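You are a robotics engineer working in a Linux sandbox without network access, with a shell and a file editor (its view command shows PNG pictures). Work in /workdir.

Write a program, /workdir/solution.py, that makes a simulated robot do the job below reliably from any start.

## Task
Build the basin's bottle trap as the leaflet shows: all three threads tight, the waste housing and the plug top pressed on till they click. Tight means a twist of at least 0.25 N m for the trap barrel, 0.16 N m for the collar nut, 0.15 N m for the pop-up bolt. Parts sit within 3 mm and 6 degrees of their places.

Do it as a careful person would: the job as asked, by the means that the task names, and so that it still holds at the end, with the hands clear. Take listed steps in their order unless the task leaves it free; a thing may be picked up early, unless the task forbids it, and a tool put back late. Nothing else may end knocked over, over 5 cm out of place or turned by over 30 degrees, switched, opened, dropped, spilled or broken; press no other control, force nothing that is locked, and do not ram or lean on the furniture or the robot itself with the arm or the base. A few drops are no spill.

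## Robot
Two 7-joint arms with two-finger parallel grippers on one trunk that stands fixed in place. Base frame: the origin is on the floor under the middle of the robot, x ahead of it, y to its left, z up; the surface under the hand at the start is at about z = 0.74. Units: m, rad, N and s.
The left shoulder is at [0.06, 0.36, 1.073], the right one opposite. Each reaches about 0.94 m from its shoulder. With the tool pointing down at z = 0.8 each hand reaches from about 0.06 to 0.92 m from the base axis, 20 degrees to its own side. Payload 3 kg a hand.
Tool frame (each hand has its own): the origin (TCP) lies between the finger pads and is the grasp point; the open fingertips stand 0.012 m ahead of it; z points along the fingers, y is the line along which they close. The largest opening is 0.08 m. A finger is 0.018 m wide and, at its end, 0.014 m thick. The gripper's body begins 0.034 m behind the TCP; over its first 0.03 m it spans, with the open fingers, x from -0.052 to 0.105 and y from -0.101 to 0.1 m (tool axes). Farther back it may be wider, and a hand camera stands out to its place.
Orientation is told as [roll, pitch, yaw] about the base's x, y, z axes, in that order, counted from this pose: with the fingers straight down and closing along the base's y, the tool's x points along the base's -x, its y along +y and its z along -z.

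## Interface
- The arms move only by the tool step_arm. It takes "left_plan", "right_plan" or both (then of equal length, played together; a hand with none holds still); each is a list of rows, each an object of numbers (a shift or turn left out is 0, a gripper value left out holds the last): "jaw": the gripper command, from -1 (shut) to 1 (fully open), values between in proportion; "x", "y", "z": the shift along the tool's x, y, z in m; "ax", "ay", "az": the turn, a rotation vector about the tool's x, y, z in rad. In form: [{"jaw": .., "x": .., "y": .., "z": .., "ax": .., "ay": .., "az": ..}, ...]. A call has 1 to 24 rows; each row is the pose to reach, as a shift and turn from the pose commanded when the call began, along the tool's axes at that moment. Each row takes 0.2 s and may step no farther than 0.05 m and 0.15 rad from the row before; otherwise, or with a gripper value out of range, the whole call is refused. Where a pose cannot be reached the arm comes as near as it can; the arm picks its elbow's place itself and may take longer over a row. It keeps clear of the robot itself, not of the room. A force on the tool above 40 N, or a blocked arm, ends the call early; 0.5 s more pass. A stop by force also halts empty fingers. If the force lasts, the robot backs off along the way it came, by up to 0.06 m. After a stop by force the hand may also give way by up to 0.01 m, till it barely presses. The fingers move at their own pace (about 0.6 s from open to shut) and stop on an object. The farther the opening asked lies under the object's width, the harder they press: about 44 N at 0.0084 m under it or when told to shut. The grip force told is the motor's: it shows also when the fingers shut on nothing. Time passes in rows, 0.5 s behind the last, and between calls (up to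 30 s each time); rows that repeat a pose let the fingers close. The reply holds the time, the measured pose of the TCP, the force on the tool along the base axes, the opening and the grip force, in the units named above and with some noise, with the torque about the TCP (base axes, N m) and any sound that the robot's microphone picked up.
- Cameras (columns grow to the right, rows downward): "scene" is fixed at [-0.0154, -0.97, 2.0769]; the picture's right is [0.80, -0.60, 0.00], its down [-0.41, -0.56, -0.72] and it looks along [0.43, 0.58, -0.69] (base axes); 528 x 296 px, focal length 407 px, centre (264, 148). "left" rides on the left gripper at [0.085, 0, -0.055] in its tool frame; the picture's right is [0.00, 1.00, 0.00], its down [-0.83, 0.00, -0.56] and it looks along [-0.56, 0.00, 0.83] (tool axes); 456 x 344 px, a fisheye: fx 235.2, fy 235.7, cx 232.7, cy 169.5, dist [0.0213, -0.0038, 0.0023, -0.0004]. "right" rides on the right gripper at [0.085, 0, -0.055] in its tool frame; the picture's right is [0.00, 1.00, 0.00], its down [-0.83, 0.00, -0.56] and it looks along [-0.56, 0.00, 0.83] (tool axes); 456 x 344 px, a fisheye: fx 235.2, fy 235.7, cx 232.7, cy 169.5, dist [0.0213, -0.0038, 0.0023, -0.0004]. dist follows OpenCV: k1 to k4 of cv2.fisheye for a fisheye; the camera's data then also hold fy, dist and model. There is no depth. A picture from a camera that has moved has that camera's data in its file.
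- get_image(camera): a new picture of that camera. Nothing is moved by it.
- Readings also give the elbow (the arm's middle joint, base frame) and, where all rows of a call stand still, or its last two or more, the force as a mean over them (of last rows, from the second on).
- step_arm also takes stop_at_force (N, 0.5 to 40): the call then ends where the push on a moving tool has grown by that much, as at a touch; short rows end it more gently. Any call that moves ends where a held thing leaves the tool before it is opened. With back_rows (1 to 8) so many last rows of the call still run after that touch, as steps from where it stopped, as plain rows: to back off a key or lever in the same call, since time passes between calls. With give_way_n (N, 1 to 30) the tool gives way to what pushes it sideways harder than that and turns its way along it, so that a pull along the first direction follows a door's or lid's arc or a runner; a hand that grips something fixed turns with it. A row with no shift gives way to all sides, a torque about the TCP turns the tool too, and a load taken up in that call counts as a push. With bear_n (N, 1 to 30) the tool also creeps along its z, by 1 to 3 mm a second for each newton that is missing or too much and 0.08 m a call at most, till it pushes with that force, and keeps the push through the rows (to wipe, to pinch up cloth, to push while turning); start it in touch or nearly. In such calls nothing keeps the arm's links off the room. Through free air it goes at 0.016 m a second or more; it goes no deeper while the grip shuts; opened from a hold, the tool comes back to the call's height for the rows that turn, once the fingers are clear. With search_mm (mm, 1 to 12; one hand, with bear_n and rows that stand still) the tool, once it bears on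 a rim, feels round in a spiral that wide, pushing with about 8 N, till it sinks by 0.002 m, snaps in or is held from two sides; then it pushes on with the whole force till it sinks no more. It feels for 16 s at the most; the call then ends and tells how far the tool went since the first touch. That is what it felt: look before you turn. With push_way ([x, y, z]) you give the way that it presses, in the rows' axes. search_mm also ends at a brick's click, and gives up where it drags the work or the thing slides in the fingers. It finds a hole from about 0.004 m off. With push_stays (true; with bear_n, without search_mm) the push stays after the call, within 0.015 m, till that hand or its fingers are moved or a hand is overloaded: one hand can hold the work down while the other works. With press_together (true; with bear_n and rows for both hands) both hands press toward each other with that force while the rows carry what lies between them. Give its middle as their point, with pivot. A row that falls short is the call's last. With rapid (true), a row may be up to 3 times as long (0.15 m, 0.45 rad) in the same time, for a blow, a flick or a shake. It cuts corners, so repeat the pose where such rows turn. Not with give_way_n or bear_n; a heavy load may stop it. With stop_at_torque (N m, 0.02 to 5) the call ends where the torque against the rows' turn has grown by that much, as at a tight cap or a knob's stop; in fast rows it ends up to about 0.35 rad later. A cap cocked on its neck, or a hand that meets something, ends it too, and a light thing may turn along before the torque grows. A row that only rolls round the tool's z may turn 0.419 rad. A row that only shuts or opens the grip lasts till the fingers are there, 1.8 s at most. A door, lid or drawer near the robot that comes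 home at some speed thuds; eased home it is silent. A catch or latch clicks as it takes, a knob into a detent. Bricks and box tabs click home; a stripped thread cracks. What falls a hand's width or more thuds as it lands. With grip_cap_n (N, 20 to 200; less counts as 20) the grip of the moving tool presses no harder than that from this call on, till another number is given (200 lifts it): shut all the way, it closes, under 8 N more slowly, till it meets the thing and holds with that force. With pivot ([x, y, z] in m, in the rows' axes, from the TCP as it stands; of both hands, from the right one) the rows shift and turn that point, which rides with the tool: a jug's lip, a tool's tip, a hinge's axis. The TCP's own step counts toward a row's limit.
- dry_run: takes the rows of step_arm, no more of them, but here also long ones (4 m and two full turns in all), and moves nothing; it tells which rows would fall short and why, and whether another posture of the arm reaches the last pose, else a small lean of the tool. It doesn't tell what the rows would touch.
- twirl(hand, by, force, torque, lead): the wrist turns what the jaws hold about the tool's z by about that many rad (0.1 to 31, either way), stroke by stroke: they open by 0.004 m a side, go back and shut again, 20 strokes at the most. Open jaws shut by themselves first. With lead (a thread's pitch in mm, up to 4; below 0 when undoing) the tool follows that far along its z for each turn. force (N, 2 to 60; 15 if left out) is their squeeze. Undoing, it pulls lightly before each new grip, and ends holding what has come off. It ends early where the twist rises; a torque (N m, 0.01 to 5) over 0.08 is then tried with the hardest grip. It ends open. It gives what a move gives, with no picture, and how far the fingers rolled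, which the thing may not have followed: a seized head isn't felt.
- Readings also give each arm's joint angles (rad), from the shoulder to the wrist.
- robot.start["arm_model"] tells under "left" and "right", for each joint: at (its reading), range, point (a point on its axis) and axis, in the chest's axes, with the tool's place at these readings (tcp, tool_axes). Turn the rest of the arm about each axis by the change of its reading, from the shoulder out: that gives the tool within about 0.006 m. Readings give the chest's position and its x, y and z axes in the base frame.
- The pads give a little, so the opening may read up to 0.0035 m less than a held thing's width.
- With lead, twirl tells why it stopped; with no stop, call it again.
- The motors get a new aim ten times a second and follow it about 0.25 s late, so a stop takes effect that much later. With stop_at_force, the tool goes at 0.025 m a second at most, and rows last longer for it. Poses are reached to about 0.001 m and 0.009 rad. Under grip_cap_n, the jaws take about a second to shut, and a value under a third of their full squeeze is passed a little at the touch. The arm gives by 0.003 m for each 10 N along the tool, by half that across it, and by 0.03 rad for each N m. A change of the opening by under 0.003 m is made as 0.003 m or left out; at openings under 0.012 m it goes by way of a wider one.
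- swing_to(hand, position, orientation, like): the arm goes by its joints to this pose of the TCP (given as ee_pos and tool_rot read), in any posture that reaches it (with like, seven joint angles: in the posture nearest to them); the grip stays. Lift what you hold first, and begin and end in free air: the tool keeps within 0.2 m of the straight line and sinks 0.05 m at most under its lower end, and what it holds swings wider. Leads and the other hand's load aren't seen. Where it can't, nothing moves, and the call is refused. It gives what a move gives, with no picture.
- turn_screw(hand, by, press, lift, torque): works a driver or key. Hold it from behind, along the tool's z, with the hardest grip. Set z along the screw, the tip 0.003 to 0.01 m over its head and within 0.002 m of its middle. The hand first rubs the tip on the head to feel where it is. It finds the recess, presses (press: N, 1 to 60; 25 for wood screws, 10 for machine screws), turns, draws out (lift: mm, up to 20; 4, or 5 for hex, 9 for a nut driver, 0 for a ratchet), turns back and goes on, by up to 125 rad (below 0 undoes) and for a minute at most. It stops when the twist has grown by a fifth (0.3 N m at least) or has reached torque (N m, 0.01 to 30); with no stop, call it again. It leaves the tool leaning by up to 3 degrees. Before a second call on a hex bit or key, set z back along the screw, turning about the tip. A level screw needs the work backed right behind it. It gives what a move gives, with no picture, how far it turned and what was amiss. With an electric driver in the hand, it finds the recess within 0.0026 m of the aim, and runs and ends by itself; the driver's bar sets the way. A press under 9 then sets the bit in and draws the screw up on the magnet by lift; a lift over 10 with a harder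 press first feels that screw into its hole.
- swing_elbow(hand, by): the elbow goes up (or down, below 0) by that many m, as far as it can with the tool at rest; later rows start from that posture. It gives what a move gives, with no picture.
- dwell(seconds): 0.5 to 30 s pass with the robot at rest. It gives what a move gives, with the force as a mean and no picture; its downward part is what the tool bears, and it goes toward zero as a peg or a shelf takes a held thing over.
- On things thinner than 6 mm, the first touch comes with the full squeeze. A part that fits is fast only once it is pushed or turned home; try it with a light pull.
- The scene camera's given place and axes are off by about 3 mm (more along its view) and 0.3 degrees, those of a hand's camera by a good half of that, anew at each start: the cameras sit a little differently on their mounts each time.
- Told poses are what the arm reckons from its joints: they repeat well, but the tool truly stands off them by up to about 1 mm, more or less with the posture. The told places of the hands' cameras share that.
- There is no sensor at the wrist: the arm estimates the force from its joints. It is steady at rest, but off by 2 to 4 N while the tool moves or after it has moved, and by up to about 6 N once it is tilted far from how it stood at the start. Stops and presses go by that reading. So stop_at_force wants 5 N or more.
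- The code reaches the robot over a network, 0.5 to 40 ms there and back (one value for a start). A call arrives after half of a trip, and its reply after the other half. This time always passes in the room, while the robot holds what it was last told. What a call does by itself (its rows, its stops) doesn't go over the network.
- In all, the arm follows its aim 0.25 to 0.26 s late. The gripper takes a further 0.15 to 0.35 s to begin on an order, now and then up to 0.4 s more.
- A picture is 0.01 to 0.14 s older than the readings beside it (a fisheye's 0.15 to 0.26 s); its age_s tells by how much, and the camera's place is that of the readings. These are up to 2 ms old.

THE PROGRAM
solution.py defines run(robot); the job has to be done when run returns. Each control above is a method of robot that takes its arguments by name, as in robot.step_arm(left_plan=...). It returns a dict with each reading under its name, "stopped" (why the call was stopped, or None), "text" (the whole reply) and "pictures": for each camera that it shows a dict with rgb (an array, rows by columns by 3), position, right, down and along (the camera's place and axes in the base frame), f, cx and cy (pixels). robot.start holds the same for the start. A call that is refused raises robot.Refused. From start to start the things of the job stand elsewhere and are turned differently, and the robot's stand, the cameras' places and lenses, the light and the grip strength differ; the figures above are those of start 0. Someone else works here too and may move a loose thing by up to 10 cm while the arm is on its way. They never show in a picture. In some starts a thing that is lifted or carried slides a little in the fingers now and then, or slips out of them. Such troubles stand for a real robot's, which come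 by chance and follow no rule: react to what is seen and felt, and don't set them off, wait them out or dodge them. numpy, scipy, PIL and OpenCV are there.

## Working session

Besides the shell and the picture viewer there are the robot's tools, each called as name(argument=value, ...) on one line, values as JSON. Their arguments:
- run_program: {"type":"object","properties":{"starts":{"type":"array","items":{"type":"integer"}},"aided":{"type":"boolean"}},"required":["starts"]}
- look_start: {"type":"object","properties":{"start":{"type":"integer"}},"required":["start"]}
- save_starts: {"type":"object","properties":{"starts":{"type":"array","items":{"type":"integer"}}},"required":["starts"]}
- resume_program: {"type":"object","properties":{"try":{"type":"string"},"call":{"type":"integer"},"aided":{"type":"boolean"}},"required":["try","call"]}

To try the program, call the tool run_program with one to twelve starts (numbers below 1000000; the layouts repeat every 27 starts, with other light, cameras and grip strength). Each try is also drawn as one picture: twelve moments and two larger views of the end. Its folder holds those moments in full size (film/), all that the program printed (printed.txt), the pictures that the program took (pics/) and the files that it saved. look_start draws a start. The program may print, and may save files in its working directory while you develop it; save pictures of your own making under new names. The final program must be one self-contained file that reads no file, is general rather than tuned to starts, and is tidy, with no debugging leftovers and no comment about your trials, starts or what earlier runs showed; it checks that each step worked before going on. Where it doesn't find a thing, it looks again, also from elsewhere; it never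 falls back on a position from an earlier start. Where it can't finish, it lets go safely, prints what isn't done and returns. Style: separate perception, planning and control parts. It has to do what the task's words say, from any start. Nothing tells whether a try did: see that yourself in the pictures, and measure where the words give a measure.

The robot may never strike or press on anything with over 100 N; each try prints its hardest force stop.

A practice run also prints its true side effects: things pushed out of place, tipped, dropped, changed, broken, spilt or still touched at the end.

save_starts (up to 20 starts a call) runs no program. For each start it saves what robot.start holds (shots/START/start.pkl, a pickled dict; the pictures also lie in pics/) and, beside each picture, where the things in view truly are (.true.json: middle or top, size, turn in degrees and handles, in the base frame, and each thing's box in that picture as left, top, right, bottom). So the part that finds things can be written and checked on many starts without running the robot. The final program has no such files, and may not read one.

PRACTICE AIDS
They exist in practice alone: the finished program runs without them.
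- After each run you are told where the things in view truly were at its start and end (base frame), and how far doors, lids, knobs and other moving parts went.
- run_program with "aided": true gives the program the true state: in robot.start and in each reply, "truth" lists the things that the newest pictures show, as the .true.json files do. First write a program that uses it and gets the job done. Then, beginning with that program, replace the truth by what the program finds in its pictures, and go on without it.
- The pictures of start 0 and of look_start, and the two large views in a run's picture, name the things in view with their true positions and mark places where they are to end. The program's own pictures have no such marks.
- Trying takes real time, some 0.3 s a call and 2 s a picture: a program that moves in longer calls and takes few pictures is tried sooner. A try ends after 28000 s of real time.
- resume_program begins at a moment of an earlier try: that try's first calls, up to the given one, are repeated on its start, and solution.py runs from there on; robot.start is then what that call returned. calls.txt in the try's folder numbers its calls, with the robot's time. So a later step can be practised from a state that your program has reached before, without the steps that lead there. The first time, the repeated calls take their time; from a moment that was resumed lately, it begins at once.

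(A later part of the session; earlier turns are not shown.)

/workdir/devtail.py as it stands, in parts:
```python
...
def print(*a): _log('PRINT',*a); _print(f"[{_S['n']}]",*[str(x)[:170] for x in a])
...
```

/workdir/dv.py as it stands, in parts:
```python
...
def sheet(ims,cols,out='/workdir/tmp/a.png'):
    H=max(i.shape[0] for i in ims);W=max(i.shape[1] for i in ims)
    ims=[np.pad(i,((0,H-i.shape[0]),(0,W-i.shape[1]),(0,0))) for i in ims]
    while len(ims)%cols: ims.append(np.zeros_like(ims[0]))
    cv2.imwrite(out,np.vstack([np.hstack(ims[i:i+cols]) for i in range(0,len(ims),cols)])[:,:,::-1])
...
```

```bash
cd /workdir && cat src/50_control.py
```

```text
# ======================================================================
# Control
# ======================================================================

ROWS, ROW_SHIFT, ROW_TURN, ROW_ROLL = 24, 0.04, 0.13, 0.4
TWIST_STEP, TWIST_MARGIN, GIVE = 0.14, 1.3, 0.03
TOUCH, FIRM_SQUEEZE, RING_SQUEEZE = 7.0, 200, 20
PARKED = {"left": Pose([0.52, 0.45, 1.0], DOWN), "right": Pose([0.52, -0.45, 1.0], DOWN)}


class Setback(Exception):
    """A move or a check went wrong; the step starts anew from what is then seen."""


def rows_through(poses):
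    """Each pose as a shift and a turn; a turn grows past half a circle where the poses go on that way."""
    rows, last = [], np.zeros(3)
    for pose in poses:
        vector = turn_of(pose.R)
        last = min(vector, vector - 2 * np.pi * unit(vector), key=lambda choice: np.linalg.norm(choice - last))
        rows.append(np.r_[pose.t, last])
    return np.array(rows)


def plan_of(rows):
    return [dict(zip(("x", "y", "z", "ax", "ay", "az"), map(float, row))) for row in rows]


def paced(path, step):
    """Poses one row apart along a path, gathering speed at its start and losing it toward its end."""
    gaps = np.array([a.gap(b) for a, b in pairwise(path)])
    marks = np.r_[0, np.cumsum((gaps / (step, ROW_TURN)).max(axis=1) + 1e-9)]
    speeds = np.zeros(0)
    while speeds.sum() < marks[-1]:
        k = np.arange(len(speeds) + 1)
        speeds = np.minimum(np.minimum(0.4 * (k + 1), 0.15 * (k[::-1] + 1) ** 1.4 + 0.0015 / step), 1)
    places = np.interp(np.cumsum(speeds) / speeds.sum() * marks[-1], marks, np.arange(len(path)))
    firsts = np.minimum(places.astype(int), len(path) - 2)
    return [path[i].toward(path[i + 1], place - i) for i, place in zip(firsts, places)]


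class Rig:
    """The robot's controls and readings, in terms of poses."""

    def __init__(self, robot):
        self.robot, self.readings, self.clicks = robot, dict(robot.start), 0
        self.mounts = {hand: Pose() for hand in HANDS}

    def call(self, control, **arguments):
        try:
            reply = getattr(self.robot, control)(**arguments)
        except self.robot.Refused as refusal:
            raise Setback(f"{control} was refused: {refusal}") from refusal
        self.readings.update(reply)
        self.clicks += "heard" in reply["text"] and any(word in reply["text"] for word in ("snap", "click"))
        return reply

    def pose(self, hand):
        R = Rotation.from_euler("xyz", self.readings[f"{hand}_tool_rot"]).as_matrix() @ DOWN
        return Pose(self.readings[f"{hand}_ee_pos"], R)

    def width(self, hand):
        return self.readings[f"{hand}_width"]

    def force(self, hand):
        return np.array(self.readings[f"{hand}_contact_force"])

    def strains(self, hand, axis):
        """Three measures of the twist with which a hand turns a thing clockwise against the other hand.

        They are the torque on the one, the moment on the other about the thing's axis, and how far that one gives.
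        """
        side = other(hand)
        torques = {each: self.readings[f"{each}_wrist_torque"][2] for each in HANDS}
        moment = torques[side] + np.cross(self.pose(side).t - axis, self.force(side))[2]
        return np.array([torques[hand], -moment, -azimuth(self.pose(side).axis) / GIVE])

    def look(self, hand):
        time.sleep(0.3)
        picture = self.call("get_image", camera=hand)["pictures"][hand]
        return View(picture, hand, self.pose(hand), self.width(hand), self.mounts)

    def step(self, hand, rows, stop_at_force=None):
        """Plays rows from the pose last commanded. Returns whether the touch that was asked for ended them."""
        guard = {"stop_at_force": stop_at_force} if stop_at_force else {}
        stopped = self.call("step_arm", **{f"{hand}_plan": plan_of(rows)}, **guard)["stopped"]
        if stopped and not (stop_at_force and "as was asked" in stopped):
            raise Setback(stopped)
        return bool(stopped)

    def follow(self, hand, poses, stop_at_force=None):
        """Takes the tool through poses one row apart. Returns whether a touch ended the way."""
        while poses:
            back = self.pose(hand).inverse()
            rows = rows_through([back @ pose for pose in poses[:ROWS]])
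            leaps = np.linalg.norm(np.diff(rows[:, 3:], axis=0), axis=1) > 0.148
            count = leaps.argmax() + 1 if leaps.any() else len(rows)
            if self.step(hand, rows[:count], stop_at_force):
                return True
            distance, angle = self.pose(hand).gap(poses[count - 1])
            if distance > 0.007 or angle > 0.05:
                raise Setback(f"the {hand} arm fell short of its aim")
            poses = poses[count:]
        return False

    def move(self, hand, goal, step=ROW_SHIFT / 2, stop_at_force=None):
        return self.follow(hand, paced([self.pose(hand), goal], step), stop_at_force)

    def trim(self, hand, goal):
        """Corrects what a move has left over, as long as that helps."""
        before = np.inf
        for _ in range(3):
            error = max(np.array(self.pose(hand).gap(goal)) / (0.0005, 0.007))
            if error < 1 or error > 0.8 * before:
                return
            self.move(hand, goal)
            before = error

    def feel(self, hand, goal, step=0.004, force=TOUCH):
        """Moves slowly toward the goal till something stops the hand twice. Returns the pose at which it stopped.

        Where the hand is held back too softly for a touch to be felt, its aim is taken back to that pose.
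        """
        short = np.inf
        for _ in range(5):
            touched, end = self.move(hand, goal, step, force), self.pose(hand)
            before, short = short, end.gap(goal)[0]
            if not touched or short > before - 0.001:
                break
        if not touched and short > 0.0015:
            self.step(hand, rows_through([goal.inverse() @ end]))
            if self.pose(hand).gap(end)[0] > 0.002:
                self.move(hand, end, step, force)
        return end

    def reaches(self, hand, poses):
        """Whether the arm can follow these poses from where it stands."""
        back = self.pose(hand).inverse()
        picks = np.unique(np.linspace(0, len(poses) - 1, ROWS).round().astype(int))
        rows = rows_through([back @ poses[i] for i in picks])
        return "fall short" not in self.call("dry_run", **{f"{hand}_plan": plan_of(rows)})["text"]

    def push(self, hand, depth):
        """Lowers the hand's aim, whatever holds the hand back."""
        down = -self.pose(hand).R[2]
        self.step(hand, [np.r_[down * depth * share, 0, 0, 0] for share in (0.5, 1, 1)])

    def swivel(self, hand, angle, sink=0.0):
        """Turns the hand's aim clockwise about the vertical through its pads, and lowers it on the way."""
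        down = -self.pose(hand).R[2]
        axis, stride = (Z, ROW_ROLL) if down[2] > 0.9995 else (down, ROW_TURN)
        calls = int(abs(angle) / stride / (ROWS - 3)) + 1
        count = int(abs(angle) / stride / calls + 0.7) + 1
        shares = np.cumsum([0.5] + [1] * (count - 1) + [0.5]) / count / calls
        rows = [np.r_[axis * sink * share + PAD_CENTRE * (Z - turn(axis * angle * share) @ Z), axis * angle * share]
                for share in shares]
        for _ in range(calls):
            self.step(hand, rows)

    def set_jaws(self, hand, opening, squeeze=None):
        """Returns why the fingers were stopped on their way, if they were."""
        plan = [{"jaw": float(np.clip(opening / 0.04 - 1, -1, 1))}]
        return self.call("step_arm", **{f"{hand}_plan": plan}, **{"grip_cap_n": squeeze} if squeeze else {})["stopped"]

    def grip(self, hand, width, squeeze=FIRM_SQUEEZE):
        """Shuts the fingers and checks that they hold something of this width."""
        for _ in range(2):
            stopped = self.set_jaws(hand, 0.0, squeeze)
            if stopped:
                raise Setback(stopped)
            if self.width(hand) < width + 0.002:
                break
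        if not self.holds(hand, width):
            raise Setback(f"the {hand} hand has shut to {self.width(hand):.4f} m, not to {width:.4f} m")

    def holds(self, hand, width):
        return max(width - 0.0045, 0.0018) < self.width(hand) < width + 0.003

    def swing(self, hand, goal, joints):
        angles = Rotation.from_matrix(goal.R @ DOWN).as_euler("xyz")
        self.call("swing_to", hand=hand, position=goal.t.tolist(), orientation=angles.tolist(), like=joints.tolist())


# What a hand has taken: the part, how the hand holds it now, and how it rested before.
Load = namedtuple("Load", "name grasp rested")
# Places round the aim at which a part is tried when it lands on a rim.
TRIALS = [np.zeros(3)] + [radius * heading(k * np.pi / 3 + twist)
                          for radius, twist in ((0.0013, 0), (0.0026, np.pi / 6)) for k in (0, 3, 1, 4, 2, 5)]


class Hands:
    """Moves of the hands among the things: travelling, taking, putting, pressing and turning."""

    def __init__(self, rig, planner, world):
        self.rig, self.planner, self.world = rig, planner, world
        self.loads, self.at_work = dict.fromkeys(HANDS), dict.fromkeys(HANDS, True)

    @contextmanager
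    def trying(self, hand, tool):
        """Has later plans shun this pose of the hand if what is done there ends in a setback."""
        try:
            yield
        except Setback:
            self.planner.shunned.append((hand, tool))
            raise

    def travel(self, hand, goal, opening=None, near=(), alone=True):
        """Takes a hand through the air to a pose; unless told otherwise, the other hand first leaves the board."""
        rig, load = self.rig, self.loads[hand]
        if alone and self.at_work[other(hand)] and not self._leave(other(hand)):
            self.park_both()
        if opening is not None and abs(rig.width(hand) - opening) > 0.002:
            self._change_opening(hand, opening)
        with self.trying(hand, goal):
            while not self._take_route(hand, goal, near):
                if not self.at_work[hand]:
                    raise Setback(f"the {hand} hand has no free way")
                if not (load and self._climb(hand)):
                    self.park(hand)
        if load and not rig.holds(hand, load.grasp.width):
            raise Setback(f"the {load.name} is no longer held")

    def _change_opening(self, hand, opening):
        """Moves the empty fingers; if a thing is in their way, the hand first leaves the board."""
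        rig, before = self.rig, self.rig.width(hand)
        rooms = [self.planner.hand_room(self.world, [rig.pose(hand)], width)[:2]
                 for width in np.linspace(before, opening, 6)]
        if np.min(rooms) < 0.002:
            self.park(hand)
        rig.set_jaws(hand, opening)
        if rig.width(hand) > opening + 0.004 and rig.readings[f"{hand}_finger_force"] > 8:
            rig.set_jaws(hand, before)
            self.park(hand)
            rig.set_jaws(hand, opening)

    def _bulk(self, hand):
        """What moves with a hand and what stands beside it: its load's skin, and the other hand's pose and opening."""
        rig, load = self.rig, self.loads[hand]
        skin = load.grasp.tool.local(SHAPES[load.name].skin[::3]) if load else None
        return skin, (rig.pose(other(hand)), rig.width(other(hand)))

    def _climb(self, hand):
        """Feels a hemmed-in hand up out of the things. Returns whether it got there."""
        rig = self.rig
        way = self.planner.way_up(self.world, rig.pose(hand), rig.width(hand), *self._bulk(hand))
        return (bool(way) and rig.reaches(hand, way)
                and all(rig.feel(hand, goal, 0.008).gap(goal)[0] < 0.005 for goal in way))

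    def _take_route(self, hand, goal, near):
        rig, (skin, beside) = self.rig, self._bulk(hand)
        routes = self.planner.routes(self.world, hand, rig.pose(hand), goal, rig.width(hand), skin, near, beside)
        for legs in islice(routes, 10):
            starts = [rig.pose(hand)] + [leg[-1] for leg in legs]
            poses = [pose for start, leg in zip(starts, legs) for pose in paced([start, *leg], ROW_SHIFT)]
            if rig.reaches(hand, poses):
                self.at_work[hand] = True
                rig.follow(hand, poses)
                return True
        return False

    def park(self, hand):
        if not (self._leave(hand) or self._climb(hand) and self._leave(hand)):
            raise Setback(f"the {hand} hand has no free way off the board")

    def park_both(self):
        """Takes both hands off the board; one may have to wait for the other."""
        for hand in [hand for hand in HANDS if not self._leave(hand)]:
            self.park(hand)

    def _leave(self, hand):
        """Takes a hand off the board and brings its arm back to an easy posture. Returns whether it had a way."""
        rig, goal = self.rig, PARKED[hand]
        if not self._take_route(hand, goal, ()):
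            pose = rig.pose(hand)
            inward = 0.06 * unit((self.planner.arms[hand].shoulder - pose.t) * (1, 1, 0))
            ways = [pose.shifted(shift).at_height(max(pose.t[2], z))
                    for z in (1.08, 1.03) for shift in (2 * inward, inward, 0 * Z)]
            if not any(self._take_route(hand, way, ()) for way in ways):
                return False
        easy = self.planner.arms[hand].solve([goal])[2][0]
        if np.abs(rig.readings[f"{hand}_joint angles"] - easy).max() > 0.25:
            rig.swing(hand, goal, easy)
        self.at_work[hand] = False
        return True

    def close_in(self, hand, tool, grasp, squeeze=FIRM_SQUEEZE):
        """Brings the open fingers from a hover round a part, and shuts them."""
        with self.trying(hand, tool):
            self.rig.move(hand, tool.backed(0.035), 0.01)
            self.feel_in(hand, tool.backed(0.035), tool)
            self.rig.grip(hand, grasp.width, squeeze)

    def feel_in(self, hand, start, tool):
        """Takes the open fingers from a start straight to where they are round a part."""
        self.rig.trim(hand, start)
        if self.rig.feel(hand, tool).gap(tool)[0] > 0.003:
            raise Setback("something is in the fingers' way")
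        self.rig.trim(hand, tool)

    def take(self, hand, name, grasp):
        """Grips a part from a hover over it and lifts it a little."""
        tool = self.world.things[name] @ grasp.tool
        self.close_in(hand, tool, grasp, RING_SQUEEZE if name in RINGS else FIRM_SQUEEZE)
        self.loads[hand] = Load(name, grasp, self.world.things.pop(name))
        self.rig.move(hand, tool.shifted(0.03 * Z), 0.01)

    def load_pose(self, hand):
        return self.rig.pose(hand) @ self.loads[hand].grasp.tool.inverse()

    def hold_as(self, hand, held):
        """Notes the pose that a hand's load has in its tool frame."""
        load = self.loads[hand]
        self.loads[hand] = load._replace(grasp=load.grasp._replace(tool=held.inverse()))

    def let_go(self, hand, opening, back=HOVER, rise=0.0):
        """Opens the fingers and draws them back along themselves; from the side, they first rise this much."""
        rig = self.rig
        rig.set_jaws(hand, opening)
        self.loads[hand] = None
        if rise and rig.pose(hand).axis[2] > -0.7:
            rig.move(hand, rig.pose(hand).shifted(rise * Z), 0.004)
        rig.move(hand, rig.pose(hand).backed(back), 0.012)

    def lower(self, hand, tool, entry, slack):
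        """Lowers what a hand holds to where the tool has this pose; entry is how far above that it may meet a rim.

        Where it stops more than the slack too high, it is raised and tried a little aside.
        If it comes nearly down at best, it is left there for the cameras to judge; so it is soon where the rim
        is so low that a part which has slid in the fingers cannot be told from one that stands on it.
        """
        offsets, nearly_down = (TRIALS[:7], 0.007) if entry < 0.005 else (TRIALS, 0.0045)
        stops = []
        for offset in offsets:
            stops.append(self.sink(hand, tool.shifted(offset), entry + 0.003, OVERSHOOT))
            if stops[-1] < slack:
                return
        if min(stops) > nearly_down:
            raise Setback("the part does not go down to its place")
        best = np.argmin(stops + 0.6 * np.linalg.norm(offsets, axis=1))
        self.sink(hand, tool.shifted(offsets[best]), entry + 0.003, OVERSHOOT)

    def sink(self, hand, tool, above, below):
        """Feels down from above a pose to below it. Returns how far over the pose the hand is stopped."""
        rig, start = self.rig, tool.shifted(above * Z)
        if rig.pose(hand).t[2] < start.t[2] - 0.001:
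            rig.move(hand, rig.pose(hand).at_height(start.t[2]), 0.01)
        if rig.feel(hand, start).gap(start)[0] > 0.003:
            raise Setback("something is in the part's way")
        rig.trim(hand, start)
        return rig.feel(hand, tool.shifted(-below * Z), 0.003).t[2] - tool.t[2]

    def hook_over(self, hand, tool, ring):
        """Lowers a ring that is held by its wall over a rim, its far side first and deepest.

        Returns whether the arm reaches that.
        """
        rig, inward = self.rig, unit((ring.t - tool.t) * (1, 1, 0))
        steep, slight = (tool.turned(dip * np.cross(Z, inward), tool.at_height(ring.t[2]).t) for dip in (0.17, 0.08))
        beyond = steep.shifted(0.0018 * inward + 0.0065 * Z)
        above = beyond.shifted(0.01 * Z)
        if not rig.reaches(hand, [above, beyond]):
            return False
        rig.feel(hand, above)
        rig.trim(hand, above)
        if rig.pose(hand).gap(above)[0] > 0.0018:
            return False
        rig.feel(hand, beyond, 0.003)
        for goal in (steep.shifted(0.0055 * Z), slight.shifted(0.002 * Z), tool.shifted(0.001 * Z),
                     tool.shifted(-OVERSHOOT * Z)):
            rig.feel(hand, goal, 0.002)
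        return True

    def pass_over(self, giver, part, grasp):
        """Holds a load out in this pose, takes it with the other hand and draws the first one back."""
        rig, taker, (name, given, _) = self.rig, other(giver), self.loads[giver]
        self.travel(giver, part @ given.tool)
        rig.trim(giver, part @ given.tool)
        tool = part @ grasp.tool
        self.travel(taker, tool.backed(SIDE_HOVER), grasp.opening, alone=False)
        try:
            self.close_in(taker, tool, grasp)
        except Setback:
            self.let_go(taker, grasp.opening, SIDE_HOVER)
            raise
        self.loads[taker] = Load(name, grasp, Pose())
        self.let_go(giver, release_opening(given), SIDE_HOVER)

    def press(self, hand, tool, force, till_click=False):
        """Presses with the fingertips on what lies at the tool's pose. Returns whether it clicked."""
        rig, clicks, pushed = self.rig, self.rig.clicks, 0.0
        rig.move(hand, tool.shifted(0.008 * Z), 0.01)
        rig.trim(hand, tool.shifted(0.008 * Z))
        unloaded = rig.force(hand)[2]
        rig.feel(hand, tool.shifted(-0.012 * Z), 0.003)
        try:
            while rig.force(hand)[2] - unloaded < force and pushed < 0.04 and not (till_click and rig.clicks > clicks):
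                rig.push(hand, 0.0025)
                pushed += 0.0025
        finally:
            rig.push(hand, -pushed - 0.002)
            rig.move(hand, tool.shifted(HOVER * Z), 0.012)
        return rig.clicks > clicks

    def stroke_start(self, name, sweep):
        return self.world.stood_up(name) @ sweep.first

    def come_round(self, name, sweep):
        """Brings the open fingers from a hover down round a part, ready for a stroke."""
        tool = self.stroke_start(name, sweep)
        with self.trying(sweep.hand, tool):
            self.feel_in(sweep.hand, tool.shifted(HOVER * Z), tool)

    def rise_from(self, name, hand):
        """Opens the fingers round a part on the trap and lifts them off."""
        self.rig.set_jaws(hand, HOLDS[name][0] + 0.012)
        self.rig.move(hand, self.rig.pose(hand).shifted(HOVER * Z), 0.012)

    def swing_back(self, name, sweep, angle):
        """Opens the fingers after a stroke and turns them back to its start."""
        self.rig.set_jaws(sweep.hand, HOLDS[name][0] + 0.012)
        self.rig.swivel(sweep.hand, -angle, -0.001)
        self.rig.trim(sweep.hand, self.stroke_start(name, sweep))

    def wind(self, name, sweep, angle):
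        """Turns a threaded part clockwise, stroke by stroke, and leans on it so that the thread bites."""
        rig, hand, thread, lean = self.rig, sweep.hand, THREADS[name], 0.006
        strokes = int(np.ceil(angle / sweep.angle))
        for stroke in range(strokes):
            if stroke:
                self.swing_back(name, sweep, angle / strokes)
            lead = np.clip(self.world.proud(name), 0, thread.pitch * angle / strokes / (2 * np.pi))
            rig.grip(hand, HOLDS[name][0], 30)
            rig.push(hand, lean)
            height = rig.pose(hand).t[2]
            rig.swivel(hand, angle / strokes, lead)
            sunk = np.clip(height - rig.pose(hand).t[2] + 0.0003, 0, lead)
            rig.push(hand, sunk - lead - lean)
            self.world.things[name] = self.world.things[name].shifted(-sunk * Z)

    def twist(self, name, sweep):
        """Twists a part against the other hand till the twist has thrice been high. Returns how high it was.

        The squeeze is so light that the fingers slip before the thread is overloaded; it grows if they slip too soon.
        """
        rig, hand, thread, axis = self.rig, sweep.hand, THREADS[name], self.world.things[name].t
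        steps, squeeze = max(int(min(sweep.angle, 1.8) / TWIST_STEP), 1), thread.squeeze
        rig.call("dwell", seconds=0.5)
        unloaded, twists, level = rig.strains(hand, axis), [0.0, 0.0], 0.0
        for stroke in range(int(12 / (steps * TWIST_STEP)) + 1):
            if stroke:
                self.swing_back(name, sweep, steps * TWIST_STEP)
            rig.grip(hand, HOLDS[name][0], squeeze)
            for _ in range(steps):
                rig.swivel(hand, TWIST_STEP)
                twists.append(np.median(rig.strains(hand, axis) - unloaded))
                level = sorted(twists[-8:])[-3]
                if level > TWIST_MARGIN * thread.twist:
                    return level
            if level > 0.7 * thread.twist:
                squeeze = min(1.25 * squeeze, FIRM_SQUEEZE)
        return level
```

```bash
cd /workdir && python tmp/chk.py 077_start547 0.74 0.02 120 400 0.81
```

```text
34
```

View /workdir/tmp/a.png

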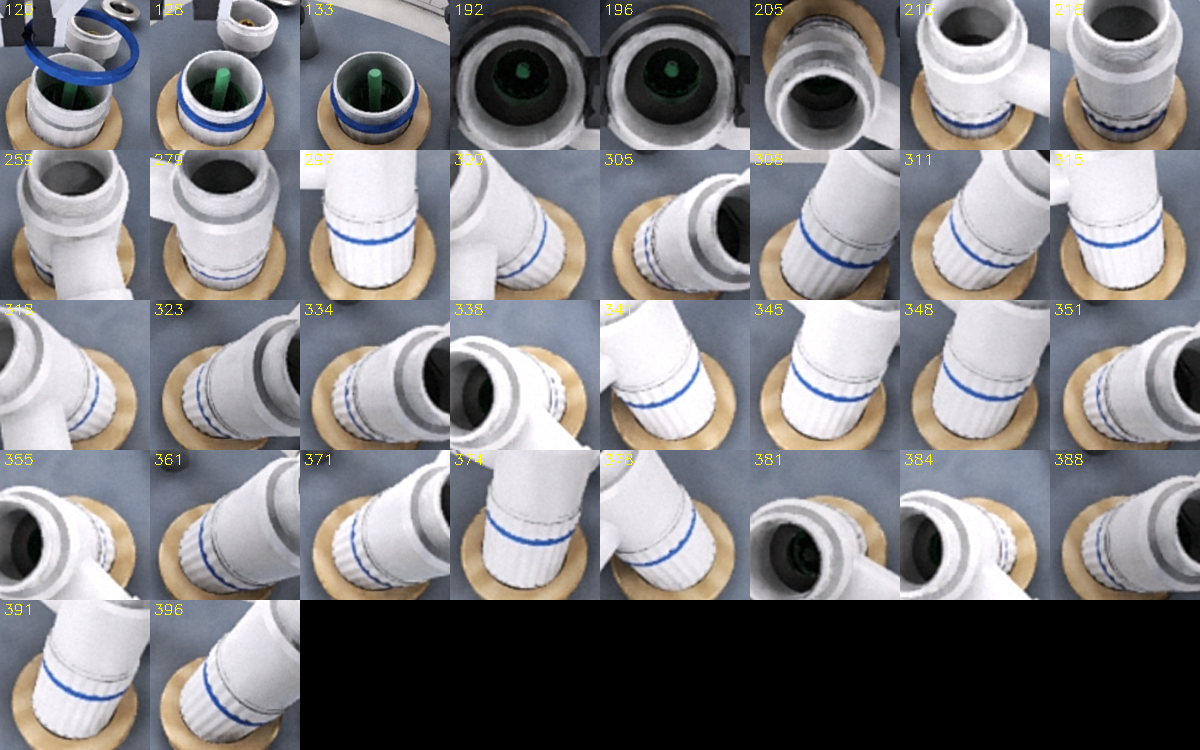

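```bash
cd /workdir && cat > tmp/v.py <<'E'
import sys; sys.path.insert(0,'/workdir/tmp')
from chk import *
ims=[]
for f in sorted(glob.glob('/workdir/runs/077_start547/pics/*.png'),key=lambda f:int(f.split('/')[-1].split('_')[0])):
    n=int(f.split('/')[-1].split('_')[0])
    if 255<=n<=305:
        im=np.array(Image.open(f).convert('RGB')); im=cv2.resize(im,(304,229)); im=np.ascontiguousarray(im)
        cv2.putText(im,f.split('/')[-1],(3,14),0,0.5,(255,255,0),1); ims.append(im)
print(len(ims)); sheet(ims,4)
E
python tmp/v.py; sed -n '/def fit_lean/,/^def /p' src/30_perception.py; sed -n '/def fit_on_trap/,/^def /p' src/30_perception.py;  sed -n '/^class World/,/^class /p' src/*.py | head -150
```

```text
7
def fit_lean(views, world):
    """The turn about its foot by which the trap, believed to stand upright, leans in the holder."""
    leans = lattice([0.015 * X, 0.015 * Y], (10, 10))
    scores = [sum(edge_score(name, world.things[name].turned(lean, world.board.t), views)[0, 0]
                  for name in world.built if name in ("barrel", "nut", "housing")) for lean in leans]
    return leans[np.argmax(scores)]


def thread_ripple(pose, view):
def fit_on_trap(name, views, world):
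    """Fits a part that should sit on the trap's axis, at any height that it may have there and turned any way."""
    step, others, seat = STEPS[name], world.others(name), world.place_for(name, STEPS[name].seat)
    last, name = world.things.get(name, seat), "stem" if name == "sieve" else name

    def fitted(start, spread):
        score, pose = settle(name, start, views, others, spread, known=True)
        return score * (colour_share(name, pose, views, others=others)[0] > 0.35), pose

    shifts = lattice([0.001 * X, 0.001 * Y, Z], (2, 2, 0))
    shifts = np.concatenate([shifts + z * Z for z in np.arange(0, step.entry - step.seat + 0.003, 0.0015)])
    guesses = [seat] if SHAPES[name].round else spun(seat, np.arange(0, 2 * np.pi, 0.07))
    starts = likeliest(name, guesses, shifts, views, others)
    straight = max((fitted(start, ON_TRAP) for start in starts), key=itemgetter(0))
    if straight[0] >= SURE:
        return straight
    starts = [starts[1], starts[1].at_height(BOARD_Z + step.entry)] + [last] * (last.tilt > 0.1)
    shifts = lattice(0.0015 * np.eye(3), (2, 2, 2))
    starts += [likeliest(name, poses, shifts, views, others)[1] for poses in askew_poses(name, seat)]
    askew = max((fitted(sharpen(name, start, views, others, 0.003, 0.16), FREE) for start in starts), key=itemgetter(0))
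    return askew if askew[0] > 1.25 * straight[0] else straight


def fit_lean(views, world):
class World:
    """Where the board and the parts are, as last seen, and which parts are built in."""

    def __init__(self):
        self.board, self.things, self.built = None, {}, []

    def changed(self, **things):
        """A copy in which these things lie elsewhere or, with None, are left out."""
        world = copy.copy(self)
        world.things = {name: pose for name, pose in {**self.things, **things}.items() if pose is not None}
        return world

    def set_board(self, board):
        self.board = board
        self.things.update({name: Pose(board(np.array(place, float))) for name, place in FIXTURES.items()})

    def floor(self, points, margin=0.0):
        """The height of what lies under the points: the table, the board or a pair of rails on it.

        The margin widens them. Only where it narrows them does the gap within a pair count.
        """
        if self.board is None:
            return np.full(points.shape[:-1], BOARD_Z)
        p = self.board.local(points)
        height, rails = np.full(points.shape[:-1], TABLE_Z), (RAILS_HALF, RAILS_GAP * (margin < 0), RAILS_Z)
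        for (x, y), half, gap, top in [((0, 0), BOARD_HALF, 0, BOARD_Z), *((at, *rails) for at in RAILS)]:
            along, across = np.abs(p[..., 0] - x), np.abs(p[..., 1] - y)
            height[(along < half[0] + margin) & (across < half[1] + margin) & (across >= gap / 2)] = top
        return height

    def credit(self, points):
        """How much a find counts at each point: not at all off the table's front or within the leaflet's easel,
        and less just before the leaflet, whose drawings look like the parts."""
        if self.board is None:
            return np.ones(points.shape[:-1])
        x, y, _ = np.moveaxis(self.board.local(points), -1, 0)
        before_leaflet = (x > 0.138) & (y > -0.37) & (y < 0.16)
        return np.where(before_leaflet, 0.72 * (x < 0.19), x > -BOARD_HALF[0] - 0.06)

    def depth_in_floor(self, name, pose):
        """How deep a part's body would stick in its floor. One that is level is borne under its middle."""
        skin, level = pose(SHAPES[name].body), abs(pose.axis[2]) > 0.999
        floor = self.floor(pose(SHAPES[name].middle[None])) if level else self.floor(skin, -0.003)
        return (floor - skin[:, 2]).max()

    def lay(self, name, pose):
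        """Notes a loose part's pose: upright if it nearly is, and raised out of its floor if it was seen too low."""
        if pose.tilt < 0.035:
            pose = pose.turned(np.cross(pose.axis, Z), pose(SHAPES[name].middle))
        self.things[name] = squared(name, pose.shifted(np.clip(self.depth_in_floor(name, pose), 0, 0.005) * Z))

    def others(self, *names):
        return [(name, pose) for name, pose in self.things.items() if name not in names]

    def middle(self, name):
        return self.things[name](SHAPES[name].middle)

    def top(self, name):
        return self.things[name](SHAPES[name].skin)[:, 2].max()

    def stands_plainly(self, name):
        """Whether a part stands upright and well within the board."""
        pose = self.things[name]
        return pose.tilt < 0.1 and (BOARD_HALF - np.abs(self.board.local(pose.t)[:2])).min() > 0.01

    def trap_top(self):
        return max(self.top(name) for name in ("holder", *self.built))

    def loose(self):
        return [name for name in STEPS if name in self.things and name not in self.built]

    def with_trap(self, change):
        """A copy in which the change of pose is made to all the parts that are built in."""
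        return self.changed(**{name: change(self.things[name]) for name in self.built})

    def change_trap(self, change):
        self.things.update(self.with_trap(change).things)

    def before(self, name):
        """A copy in which all the steps before this part's are done."""
        world = self.changed()
        world.built = list(STEPS)[:list(STEPS).index(name)]
        for earlier in world.built:
            if earlier not in self.built:
                world.things[earlier] = world.place_for(earlier, STEPS[earlier].seat)
        return world

    def place_for(self, name, height):
        """The upright pose at this height over the board on the axis of the part that takes this one."""
        taker = STEPS[name].taker
        return Pose(self.things[taker](SHAPES[taker].height * Z)).at_height(BOARD_Z + height)

    def stood_up(self, name):
        """The upright pose that a part would have if it were stood up about the place where it is held."""
        height = (HOLDS[name][1] + PAD_HALF) * Z
        return Pose(self.things[name](height) - height)

    def is_at_trap(self, pose):
        return np.linalg.norm((pose.t - self.board.t)[:2]) < 0.03

    def aside(self, name):
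        """How far a part's middle is from the trap's axis."""
        return np.linalg.norm((self.middle(name) - self.board.t)[:2])

    def proud(self, name):
        """How far a part stands over its seat."""
        return self.things[name].t[2] - BOARD_Z - STEPS[name].seat

    def is_put_on(self, name):
        """Whether a part sits on the trap, straight and as deep as it goes without being pressed or turned.

        The trap has play in the holder, so a part that has gone deep into its taker may stand farther off.
        """
        step, pose = STEPS[name], self.things[name]
        off = np.linalg.norm((pose.t - self.place_for(name, 0).t)[:2])
        if name in RINGS:
            straight = off < 0.005 and pose.tilt < 0.35
            high_side = (SHAPES[name].radius - 0.003) * np.sin(pose.tilt)
            highest = step.entry - 0.001 - high_side if name == "washer" else max(step.entry - 0.002, step.rest + 0.004)
        else:
            straight = off < (0.006 if step.entry > step.rest + 0.005 else 0.003) and pose.tilt < 0.12
            highest = step.rest + 0.0035
        return straight and step.seat - 0.004 < pose.t[2] - BOARD_Z < highest


# ======================================================================
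# Perception
# ======================================================================

SURE, DOUBTFUL = 0.56, 0.36
# The trap's own rims bear out some parts even where they are missing; these need a higher score there.
SEEN_ON_TRAP = {"tube": 0.5, "washer": 0.42, "nut": 0.44, "housing": 0.45, "flange": 0.58, "plug": 0.48}
TINTED = ("green", "blue", "red", "brass")
# A dark picture is brightened till a tenth of it is lighter than this.
BRIGHT = 185
STILL = np.zeros((1, 3))
# How far a fit may shift and turn a thing: a loose one, one on its floor, one that rests level there,
# one on the trap, and one on the trap whose height is known.
FREE = (0.004, 0.004, 0.004, 0.15, 0.15, 0.15)
GROUNDED = (0.004, 0.004, 0.0002, 0.05, 0.05, 0.15)
FLAT = (0.004, 0.004, 0.0002, 0.002, 0.002, 0.15)
ON_TRAP = (0.002, 0.002, 0.002, 0.015, 0.015, 0.1)
AT_HEIGHT = (0.002, 0.002, 0.0003, 0.01, 0.01, 0.1)


class View:
```

View /workdir/tmp/a.png

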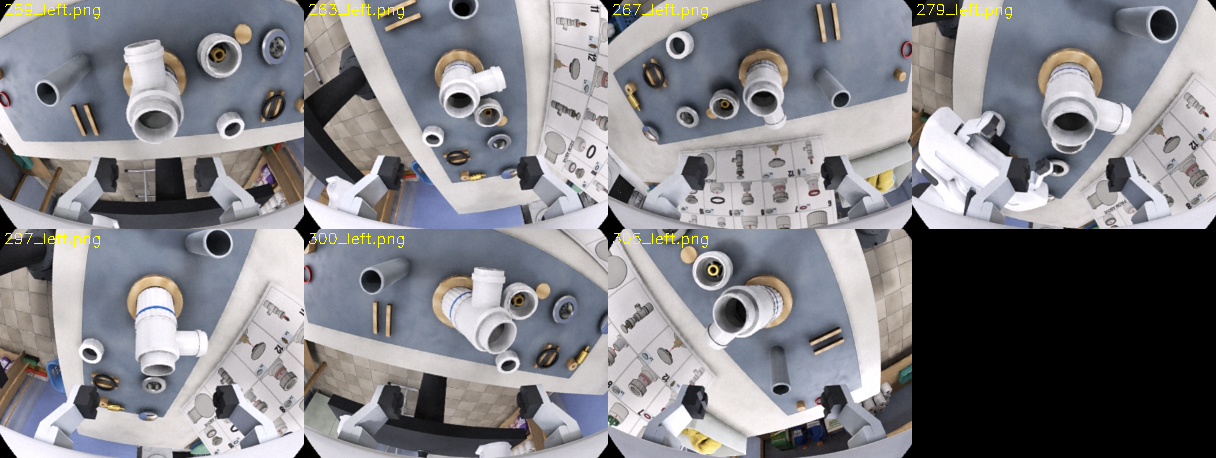

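```bash
cd /workdir && cat mk.py dv.py && cat tmp/mkx.sh && cat src/20_shapes.py
```

```text
import sys,glob
src=''.join(open(f).read() for f in sorted(glob.glob('/workdir/src/*.py')))
if sys.argv[1]=='dev':
    res=sys.argv[2] if len(sys.argv)>2 and sys.argv[2]!='-' else None
    src+=f'\nRESUME={res!r}\n'+open('/workdir/devtail.py').read()
    if len(sys.argv)>3: src+='\n'+open(sys.argv[3]).read()
open('/workdir/solution.py','w').write(src); compile(src,'s','exec')
import glob,pickle,numpy as np,cv2
def build(upto='99'):
    return ''.join(open(f).read() for f in sorted(glob.glob('/workdir/src/*.py')) if f.split('/')[-1][:2]<=upto)
exec(compile(build(),'built','exec'))
TN={'hair sieve':'sieve','base seal':'seal','dip tube':'tube','tube washer':'washer','waste gasket':'gasket','strainer flange':'flange','trap barrel':'barrel','collar nut':'nut','waste housing':'housing','pop-up bolt':'bolt','plug top':'plug','trap base':'base','grey draining board':'holder'}
def rpy2R(r): return Rotation.from_euler('xyz',r).as_matrix()@np.diag([-1.,1,-1])
def tpose(t):
    n=TN[t['name']]; s=SHAPES[n]; c=np.array(t['centre']); y=np.radians(t['yaw'])
    if n=='holder': return Pose([c[0],c[1],BOARD_Z])
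    if t['tilt']>60:
        a=heading(y-np.pi/2)*(-1 if n=='bolt' else 1); ti=np.radians(t['tilt']); a=a*np.sin(ti)+Z*np.cos(ti); R=axes_from(a,heading(y))
    else: R=axes_from(Z,heading(y))
    off=s.middle+(0.0175*X if n=='barrel' else 0)
    P=Pose(c-R@off,R)
    if t['tilt']==0 and abs(P.t[2]-BOARD_Z)<0.0012: P.t[2]=BOARD_Z
    return P
def loadrun(run):
    S=pickle.load(open(f'/workdir/runs/{run}/saved.pkl','rb')); mounts={h:Pose() for h in HANDS}; out=[]
    for s in S:
        h=s['cam']
        if h=='scene': continue
        r=s['read']; v=View(s['pic'],h,Pose(r[h+'_ee_pos'],rpy2R(r[h+'_tool_rot'])),r[h+'_width'],mounts)
        v.name=s['name']; v.rgb=s['pic']['rgb']; v.raw={TN[t['name']]:t for t in (s['truth'] or []) if t['name'] in TN}; v.truth={k:tpose(t) for k,t in v.raw.items()}; out.append(v)
    return out
def draw(v,things,sc=3,crop=None,mask=False,label=''):
    im=np.ascontiguousarray(v.rgb).copy()
    if mask: im[v.open_to<1]=(im[v.open_to<1]*0.7+np.array([60,0,60])).astype(np.uint8)
    im=cv2.resize(im,None,fx=sc,fy=sc,interpolation=cv2.INTER_CUBIC)
    for n,p in things.items():
        c=Contour(v,n,p,things.items())
        for q,w in zip(c.pixels,c.weights):
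            cv2.circle(im,tuple(np.rint(((q+0.5)*sc-0.5)*16).astype(int)),16,(255,0,0) if w>0.4 else (255,0,255),-1,cv2.LINE_AA,4)
    if crop is not None:
        c,r=crop; u=((v.project(c)+0.5)*sc).astype(int); r=int(r*sc); im=np.pad(im,((r,r),(r,r),(0,0)))
        u=np.clip(u,0,np.array(im.shape[1::-1])-2*r); im=im[u[1]:u[1]+2*r,u[0]:u[0]+2*r]
    im=np.ascontiguousarray(im[::-1,::-1]); cv2.putText(im,label,(4,16),0,0.55,(255,255,0),2); return im
def sheet(ims,cols,out='/workdir/tmp/a.png'):
    H=max(i.shape[0] for i in ims);W=max(i.shape[1] for i in ims)
    ims=[np.pad(i,((0,H-i.shape[0]),(0,W-i.shape[1]),(0,0))) for i in ims]
    while len(ims)%cols: ims.append(np.zeros_like(ims[0]))
    cv2.imwrite(out,np.vstack([np.hstack(ims[i:i+cols]) for i in range(0,len(ims),cols)])[:,:,::-1])
def load2(run):
    S=pickle.load(open(f'/workdir/runs/{run}/saved.pkl','rb')); V=loadrun(run)
    for k,(s,v) in enumerate(zip(S,V)):
        v.k=k; v.mounts={h:Pose(*p) for h,p in s['mounts'].items()}; v.things={n:Pose(*p) for n,p in s['things'].items()}; v.built=s['built']; v.read=s['read']
    return V
def wld(v):
    w=World(); w.things=dict(v.things); w.built=list(v.built); w.board=Pose(w.things['holder'].t,turn(Z*(azimuth(w.things['peg'].t-w.things['holder'].t)-np.arctan2(.32,.06)))); return w
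def byname(V,*ns): return [next(v for v in V if int(v.name)==n) for n in ns]
def start_of(run):
    return pickle.load(open(sorted(glob.glob(f'/workdir/runs/{run}/state*.pkl'))[0],'rb'))['start']
def fp(x): return f'<{x.t[0]*1000:.1f} {x.t[1]*1000:.1f} {x.t[2]*1000:.1f} t{np.degrees(x.tilt):.1f} x{np.degrees(azimuth(x.R[:,0])):.0f}>'
#!/bin/bash
# mkx.sh NAME STOP_AT [more.py]: the part NAME is at the trap; ends before step STOP_AT, or after 4 setbacks
cat > tmp/x_gen.py <<F
def EXTRA(job):
    job.hands.at_work.update(left=True,right=True); w=job.world
    if '$1'!='-':
        w.things['$1']=w.place_for('$1',STEPS['$1'].rest); job.handled='$1'; job.scout.close_views.pop('$1',None); job.recover()
_inst=Job.install; _cnt=[0]
def _i2(self,name):
    _cnt[0]+=1
    if name=='$2' or _cnt[0]>7: raise KeyError('end')
    _inst(self,name)
Job.install=_i2
_rec=Job.recover; _rc=[0]
def _r2(self):
    _rc[0]+=1
    if _rc[0]>5: raise KeyError('end')
    _rec(self)
Job.recover=_r2
F
[ -n "$3" ] && cat $3 >> tmp/x_gen.py
true


# ======================================================================
# The things of the job
# ======================================================================

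# The outlet's height on the barrel, and the angle by which it dips to the floor when the barrel lies.
OUTLET_HEIGHT, OUTLET_DIP = 0.037, 0.165
SHAPES = {
    "board": Slab(),
    "peg": Shape("wood", Lathe([(0, 0, 0), (12.5, 0, .5), (12.5, 21, .5), (0, 21, 0)])),
    "socket": Shape("wood", Lathe([(4.5, 0, 0), (13, 0, .5), (13, 20, .5), (4.5, 20, 1)])),
    "holder": Shape("wood", Lathe([(29, 0, 0), (45, 0, .5), (45, 19.7, .3), (43, 22, .3), (29, 22, .5)])),
    "holder with base": Shape("wood", Lathe([
        (0, 0, 0), (45, 0, .5), (45, 19.7, .3), (43, 22, .3), (28, 22, .3), (28, 42, .2), (25.1, 42, 0), (25.1, 55, 0),
        (24.3, 56, .5), (22.5, 56, 1), (22.5, 4, .3), (0, 4, 0)])),
    "base": Shape("white", Lathe([
        (0, 0, 0), (28.1, 0, 0), (28, 42, .2), (25.1, 42, 0), (25.1, 55, 0), (24.3, 56, .5),
        (22.5, 56, 1), (22.5, 4, .3), (0, 4, 0)])),
    "sieve": Shape("green", Lathe([
        (0, 0, 0), (20.2, 0, 0), (20.2, 21, 0), (21, 21, 0), (21, 24.5, 1), (18.2, 24.5, 1), (18.2, 3, 0), (4, 3, 0),
        (4, 57, 0), (3, 58, .3), (0, 58, 0)])),
    "stem": Shape("green", Lathe([(0, 36, 0), (4, 36, 0), (4, 57, 0), (3, 58, .3), (0, 58, 0)])),
    "seal": Shape("blue", Lathe([(25.4, .6, 0), (28.9, 0, 0), (29, 4.8, .3), (25.3, 4.8, .3)])),
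    "barrel": Shape("white", Lathe([
        (26.2, 0, 1), (28.5, 0, .5), (29.1, .6, 0), (29, 12.3, 0), (27.4, 12.6, .2), (27.4, 55.2, .2), (24.3, 58, .2),
        (20.2, 58, .3), (20.2, 71.2, 0), (19.3, 72, .5), (17.9, 72, 1), (17.9, 54, .3), (24, 54, 0), (24, 14, 0),
        (26, 14, 0)]), Lathe([
            (13, 23, 0), (15.8, 23, 0), (15.8, 54, .1), (16.9, 54, .2), (16.9, 63, 0), (15.9, 64, .5), (13, 64, 1)],
            Pose(OUTLET_HEIGHT * Z, axes_from(X, Y)))),
    "tube": Shape("neutral", Lathe([(13, 0, 1), (15, 0, .3), (16, 1, 0), (16, 97, 0), (15, 98, .3), (13, 98, 1)])),
    "washer": Shape("red", Lathe([(16.6, .1, 0), (19.6, .1, 0), (19.6, 6.8, .3), (16.6, 6.8, .3)])),
    "nut": Shape("white", Lathe([
        (21, 0, 1), (25, 0, .5), (24.9, 20.1, 0), (24.1, 21, .5), (16.3, 21, 1), (16.3, 20.5, 0), (21, 18, 0)])),
    "housing": Shape("white", Lathe([
        (16.5, 0, 1), (20, 0, .5), (20, 14, 0), (25, 14, 0), (28.1, 18.2, 0), (28.1, 37.3, .5), (27.6, 37.8, 0),
        (22.6, 37.8, .3), (22.6, 42, .5), (20.6, 42, 1), (20.6, 18, 0), (16.5, 18, 0)])),
    "gasket": Shape("black", Lathe([(23.6, .7, 0), (28.9, .3, 0), (28.9, 6, .2), (23.4, 6, .2)])),
    "flange": Shape("neutral", Lathe([
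        (5.5, 0, 0), (19, 0, .3), (19, 15.8, 0), (29.5, 15.8, 0), (29.5, 16.2, .3), (27, 19, .5), (17.9, 19, 1),
        (16.5, 2.8, .2), (5.1, 2.8, 1)])),
    "bolt": Shape("brass", Lathe([
        (0, 0, 0), (2.7, 0, .3), (3.8, 1.5, 0), (3.8, 12, 0), (10, 12, .3), (10.8, 13, .3), (10.8, 47.5, .3),
        (10, 48.5, .3), (3.7, 48.5, 0), (3.7, 59, 0), (2.9, 60, .3), (0, 60, 0)])),
    "plug": Shape("neutral", Lathe([
        (5.2, 0, 1), (14.8, 0, .5), (14.8, 11.5, 0), (28.3, 11.5, .5), (29, 12.3, 0), (29, 16.6, 0), (29, 17, .3),
        (22, 18.8, 0), (12, 20.4, 0), (0, 21, 0), (0, 11, 0), (4, 11, 0)])),
}

# Places on the board, from the holder in its middle.
FIXTURES = {"holder": (0, 0, 0), "peg": (0.06, 0.32, 0), "socket": (-0.07, -0.315, 0)}
RAILS = ((-0.068, 0.135), (-0.068, -0.225))
DISC = (0.06, -0.14)
RAILS_HALF, RAILS_GAP, RAILS_Z = np.array([0.036, 0.02]), 0.024, BOARD_Z + 0.009

# How a thing may rest, the likeliest first: the tilt of its axis in degrees.
RESTS = {
    "base": (0, 90), "seal": (0,), "sieve": (0, 90), "washer": (0,), "gasket": (0,), "bolt": (90,),
    "barrel": (93, 103, 0), "housing": (0, 90, 180), "nut": (0, 180, 90), "flange": (0, 180, 56), "tube": (0, 90),
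    "plug": (0, 180, 24),
}

# The leaflet's steps. Heights are those of the part's foot over the board: where it ends, where it comes
# to rest when it is only put on, and where it may first meet a rim. It is aimed at the axis of its taker,
# and has gone in if the hand stops no more than the slack too high.
Step = namedtuple("Step", "seat rest entry taker slack")
STEPS = {
    "base": Step(0.0, 0.0, 0.022, "holder", 0.005),
    "sieve": Step(0.004, 0.004, 0.056, "base", 0.001),
    "seal": Step(0.042, 0.042, 0.056, "base", np.inf),
    "barrel": Step(0.047, 0.053, 0.056, "base", 0.0018),
    "tube": Step(0.062, 0.062, 0.119, "barrel", 0.003),
    "washer": Step(0.119, 0.119, 0.160, "tube", np.inf),
    "nut": Step(0.109, 0.115, 0.160, "tube", 0.0025),
    "housing": Step(0.144, 0.145, 0.160, "tube", 0.003),
    "gasket": Step(0.182, 0.182, 0.186, "housing", np.inf),
    "flange": Step(0.174, 0.174, 0.186, "housing", 0.0),
    "bolt": Step(0.163, 0.170, 0.177, "flange", 0.0026),
    "plug": Step(0.212, 0.213, 0.223, "bolt", 0.003),
}
# With these parts the fingertips have to stay over a rim, at this height; let go, the part slides down the rest.
FINGER_STOPS = {"sieve": 0.0615, "seal": 0.056, "washer": 0.160, "gasket": 0.186, "flange": 0.1935}

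# Threads: the pitch, the twist asked for, the squeeze under which the fingers slip at about twice that,
# and the part that the other hand holds against it.
Thread = namedtuple("Thread", "pitch twist squeeze counter")
THREADS = {
    "barrel": Thread(0.002, 0.25, 29, "base"),
    "nut": Thread(0.002, 0.16, 24, "barrel"),
    "bolt": Thread(0.00125, 0.15, 42, "housing"),
}
RINGS = ("seal", "washer", "gasket")
CLICKS = ("housing", "plug")

# Where the fingers take a part: its width there and the height of their lowest corner over its foot.
HOLDS = {
    "base": (0.056, 0.028), "sieve": (0.008, 0.048), "seal": (0.0036, 0.002), "barrel": (0.040, 0.0605),
    "tube": (0.032, 0.074), "washer": (0.0048, 0.0038), "nut": (0.050, 0.0105), "housing": (0.056, 0.018),
    "gasket": (0.0059, 0.0022), "flange": (0.059, 0.0095), "bolt": (0.022, 0.0325), "plug": (0.058, 0.0045),
}
HOLDS_UPSIDE_DOWN = {
    "nut": (0.05, 0.004), "housing": (0.056, 0.005), "flange": (0.038, 0.005), "plug": (0.0296, 0.0115),
}
# The opening with which the fingertips press a part home.
PRESS_OPENINGS = {"seal": 0.0525, "washer": 0.0345, "gasket": 0.049, "housing": 0.032, "plug": 0.0}


def squared(name, pose):
    """The same pose with a round part's x axis turned to point up, so that the fingers can close level."""
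    if SHAPES[name].round and 0.03 < pose.tilt < np.pi - 0.03:
        return Pose(pose.t, axes_from(pose.axis, Z))
    return pose


def upright(pose):
    return Pose(pose.t, axes_from(Z, pose.R[:, 0]))


def end_for_end(name, pose):
    return pose.turned(np.pi * pose.R[:, 0], pose(SHAPES[name].middle))


def as_before(name, last, pose):
    """The tube's ends look alike: lying, its top is taken to point as it last did, or away from where it stood."""
    away = last.axis + 5 * (pose(SHAPES[name].middle) - last.t) * (1, 1, 0)
    return end_for_end(name, pose) if name == "tube" and pose.tilt > 0.8 and pose.axis @ away < 0 else pose


def is_upside_down(name, pose):
    return name in HOLDS_UPSIDE_DOWN and pose.tilt > 2.4


class World:
    """Where the board and the parts are, as last seen, and which parts are built in."""

    def __init__(self):
        self.board, self.things, self.built = None, {}, []

    def changed(self, **things):
        """A copy in which these things lie elsewhere or, with None, are left out."""
        world = copy.copy(self)
        world.things = {name: pose for name, pose in {**self.things, **things}.items() if pose is not None}
        return world

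    def set_board(self, board):
        self.board = board
        self.things.update({name: Pose(board(np.array(place, float))) for name, place in FIXTURES.items()})

    def floor(self, points, margin=0.0):
        """The height of what lies under the points: the table, the board or a pair of rails on it.

        The margin widens them. Only where it narrows them does the gap within a pair count.
        """
        if self.board is None:
            return np.full(points.shape[:-1], BOARD_Z)
        p = self.board.local(points)
        height, rails = np.full(points.shape[:-1], TABLE_Z), (RAILS_HALF, RAILS_GAP * (margin < 0), RAILS_Z)
        for (x, y), half, gap, top in [((0, 0), BOARD_HALF, 0, BOARD_Z), *((at, *rails) for at in RAILS)]:
            along, across = np.abs(p[..., 0] - x), np.abs(p[..., 1] - y)
            height[(along < half[0] + margin) & (across < half[1] + margin) & (across >= gap / 2)] = top
        return height

    def credit(self, points):
        """How much a find counts at each point: not at all off the table's front or within the leaflet's easel,
        and less just before the leaflet, whose drawings look like the parts."""
        if self.board is None:
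            return np.ones(points.shape[:-1])
        x, y, _ = np.moveaxis(self.board.local(points), -1, 0)
        before_leaflet = (x > 0.138) & (y > -0.37) & (y < 0.16)
        return np.where(before_leaflet, 0.72 * (x < 0.19), x > -BOARD_HALF[0] - 0.06)

    def depth_in_floor(self, name, pose):
        """How deep a part's body would stick in its floor. One that is level is borne under its middle."""
        skin, level = pose(SHAPES[name].body), abs(pose.axis[2]) > 0.999
        floor = self.floor(pose(SHAPES[name].middle[None])) if level else self.floor(skin, -0.003)
        return (floor - skin[:, 2]).max()

    def lay(self, name, pose):
        """Notes a loose part's pose: upright if it nearly is, and raised out of its floor if it was seen too low."""
        if pose.tilt < 0.035:
            pose = pose.turned(np.cross(pose.axis, Z), pose(SHAPES[name].middle))
        self.things[name] = squared(name, pose.shifted(np.clip(self.depth_in_floor(name, pose), 0, 0.005) * Z))

    def others(self, *names):
        return [(name, pose) for name, pose in self.things.items() if name not in names]

    def middle(self, name):
        return self.things[name](SHAPES[name].middle)

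    def top(self, name):
        return self.things[name](SHAPES[name].skin)[:, 2].max()

    def stands_plainly(self, name):
        """Whether a part stands upright and well within the board."""
        pose = self.things[name]
        return pose.tilt < 0.1 and (BOARD_HALF - np.abs(self.board.local(pose.t)[:2])).min() > 0.01

    def trap_top(self):
        return max(self.top(name) for name in ("holder", *self.built))

    def loose(self):
        return [name for name in STEPS if name in self.things and name not in self.built]

    def with_trap(self, change):
        """A copy in which the change of pose is made to all the parts that are built in."""
        return self.changed(**{name: change(self.things[name]) for name in self.built})

    def change_trap(self, change):
        self.things.update(self.with_trap(change).things)

    def before(self, name):
        """A copy in which all the steps before this part's are done."""
        world = self.changed()
        world.built = list(STEPS)[:list(STEPS).index(name)]
        for earlier in world.built:
            if earlier not in self.built:
                world.things[earlier] = world.place_for(earlier, STEPS[earlier].seat)
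        return world

    def place_for(self, name, height):
        """The upright pose at this height over the board on the axis of the part that takes this one."""
        taker = STEPS[name].taker
        return Pose(self.things[taker](SHAPES[taker].height * Z)).at_height(BOARD_Z + height)

    def stood_up(self, name):
        """The upright pose that a part would have if it were stood up about the place where it is held."""
        height = (HOLDS[name][1] + PAD_HALF) * Z
        return Pose(self.things[name](height) - height)

    def is_at_trap(self, pose):
        return np.linalg.norm((pose.t - self.board.t)[:2]) < 0.03

    def aside(self, name):
        """How far a part's middle is from the trap's axis."""
        return np.linalg.norm((self.middle(name) - self.board.t)[:2])

    def proud(self, name):
        """How far a part stands over its seat."""
        return self.things[name].t[2] - BOARD_Z - STEPS[name].seat

    def is_put_on(self, name):
        """Whether a part sits on the trap, straight and as deep as it goes without being pressed or turned.

        The trap has play in the holder, so a part that has gone deep into its taker may stand farther off.
        """
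        step, pose = STEPS[name], self.things[name]
        off = np.linalg.norm((pose.t - self.place_for(name, 0).t)[:2])
        if name in RINGS:
            straight = off < 0.005 and pose.tilt < 0.35
            high_side = (SHAPES[name].radius - 0.003) * np.sin(pose.tilt)
            highest = step.entry - 0.001 - high_side if name == "washer" else max(step.entry - 0.002, step.rest + 0.004)
        else:
            straight = off < (0.006 if step.entry > step.rest + 0.005 else 0.003) and pose.tilt < 0.12
            highest = step.rest + 0.0035
        return straight and step.seat - 0.004 < pose.t[2] - BOARD_Z < highest
```

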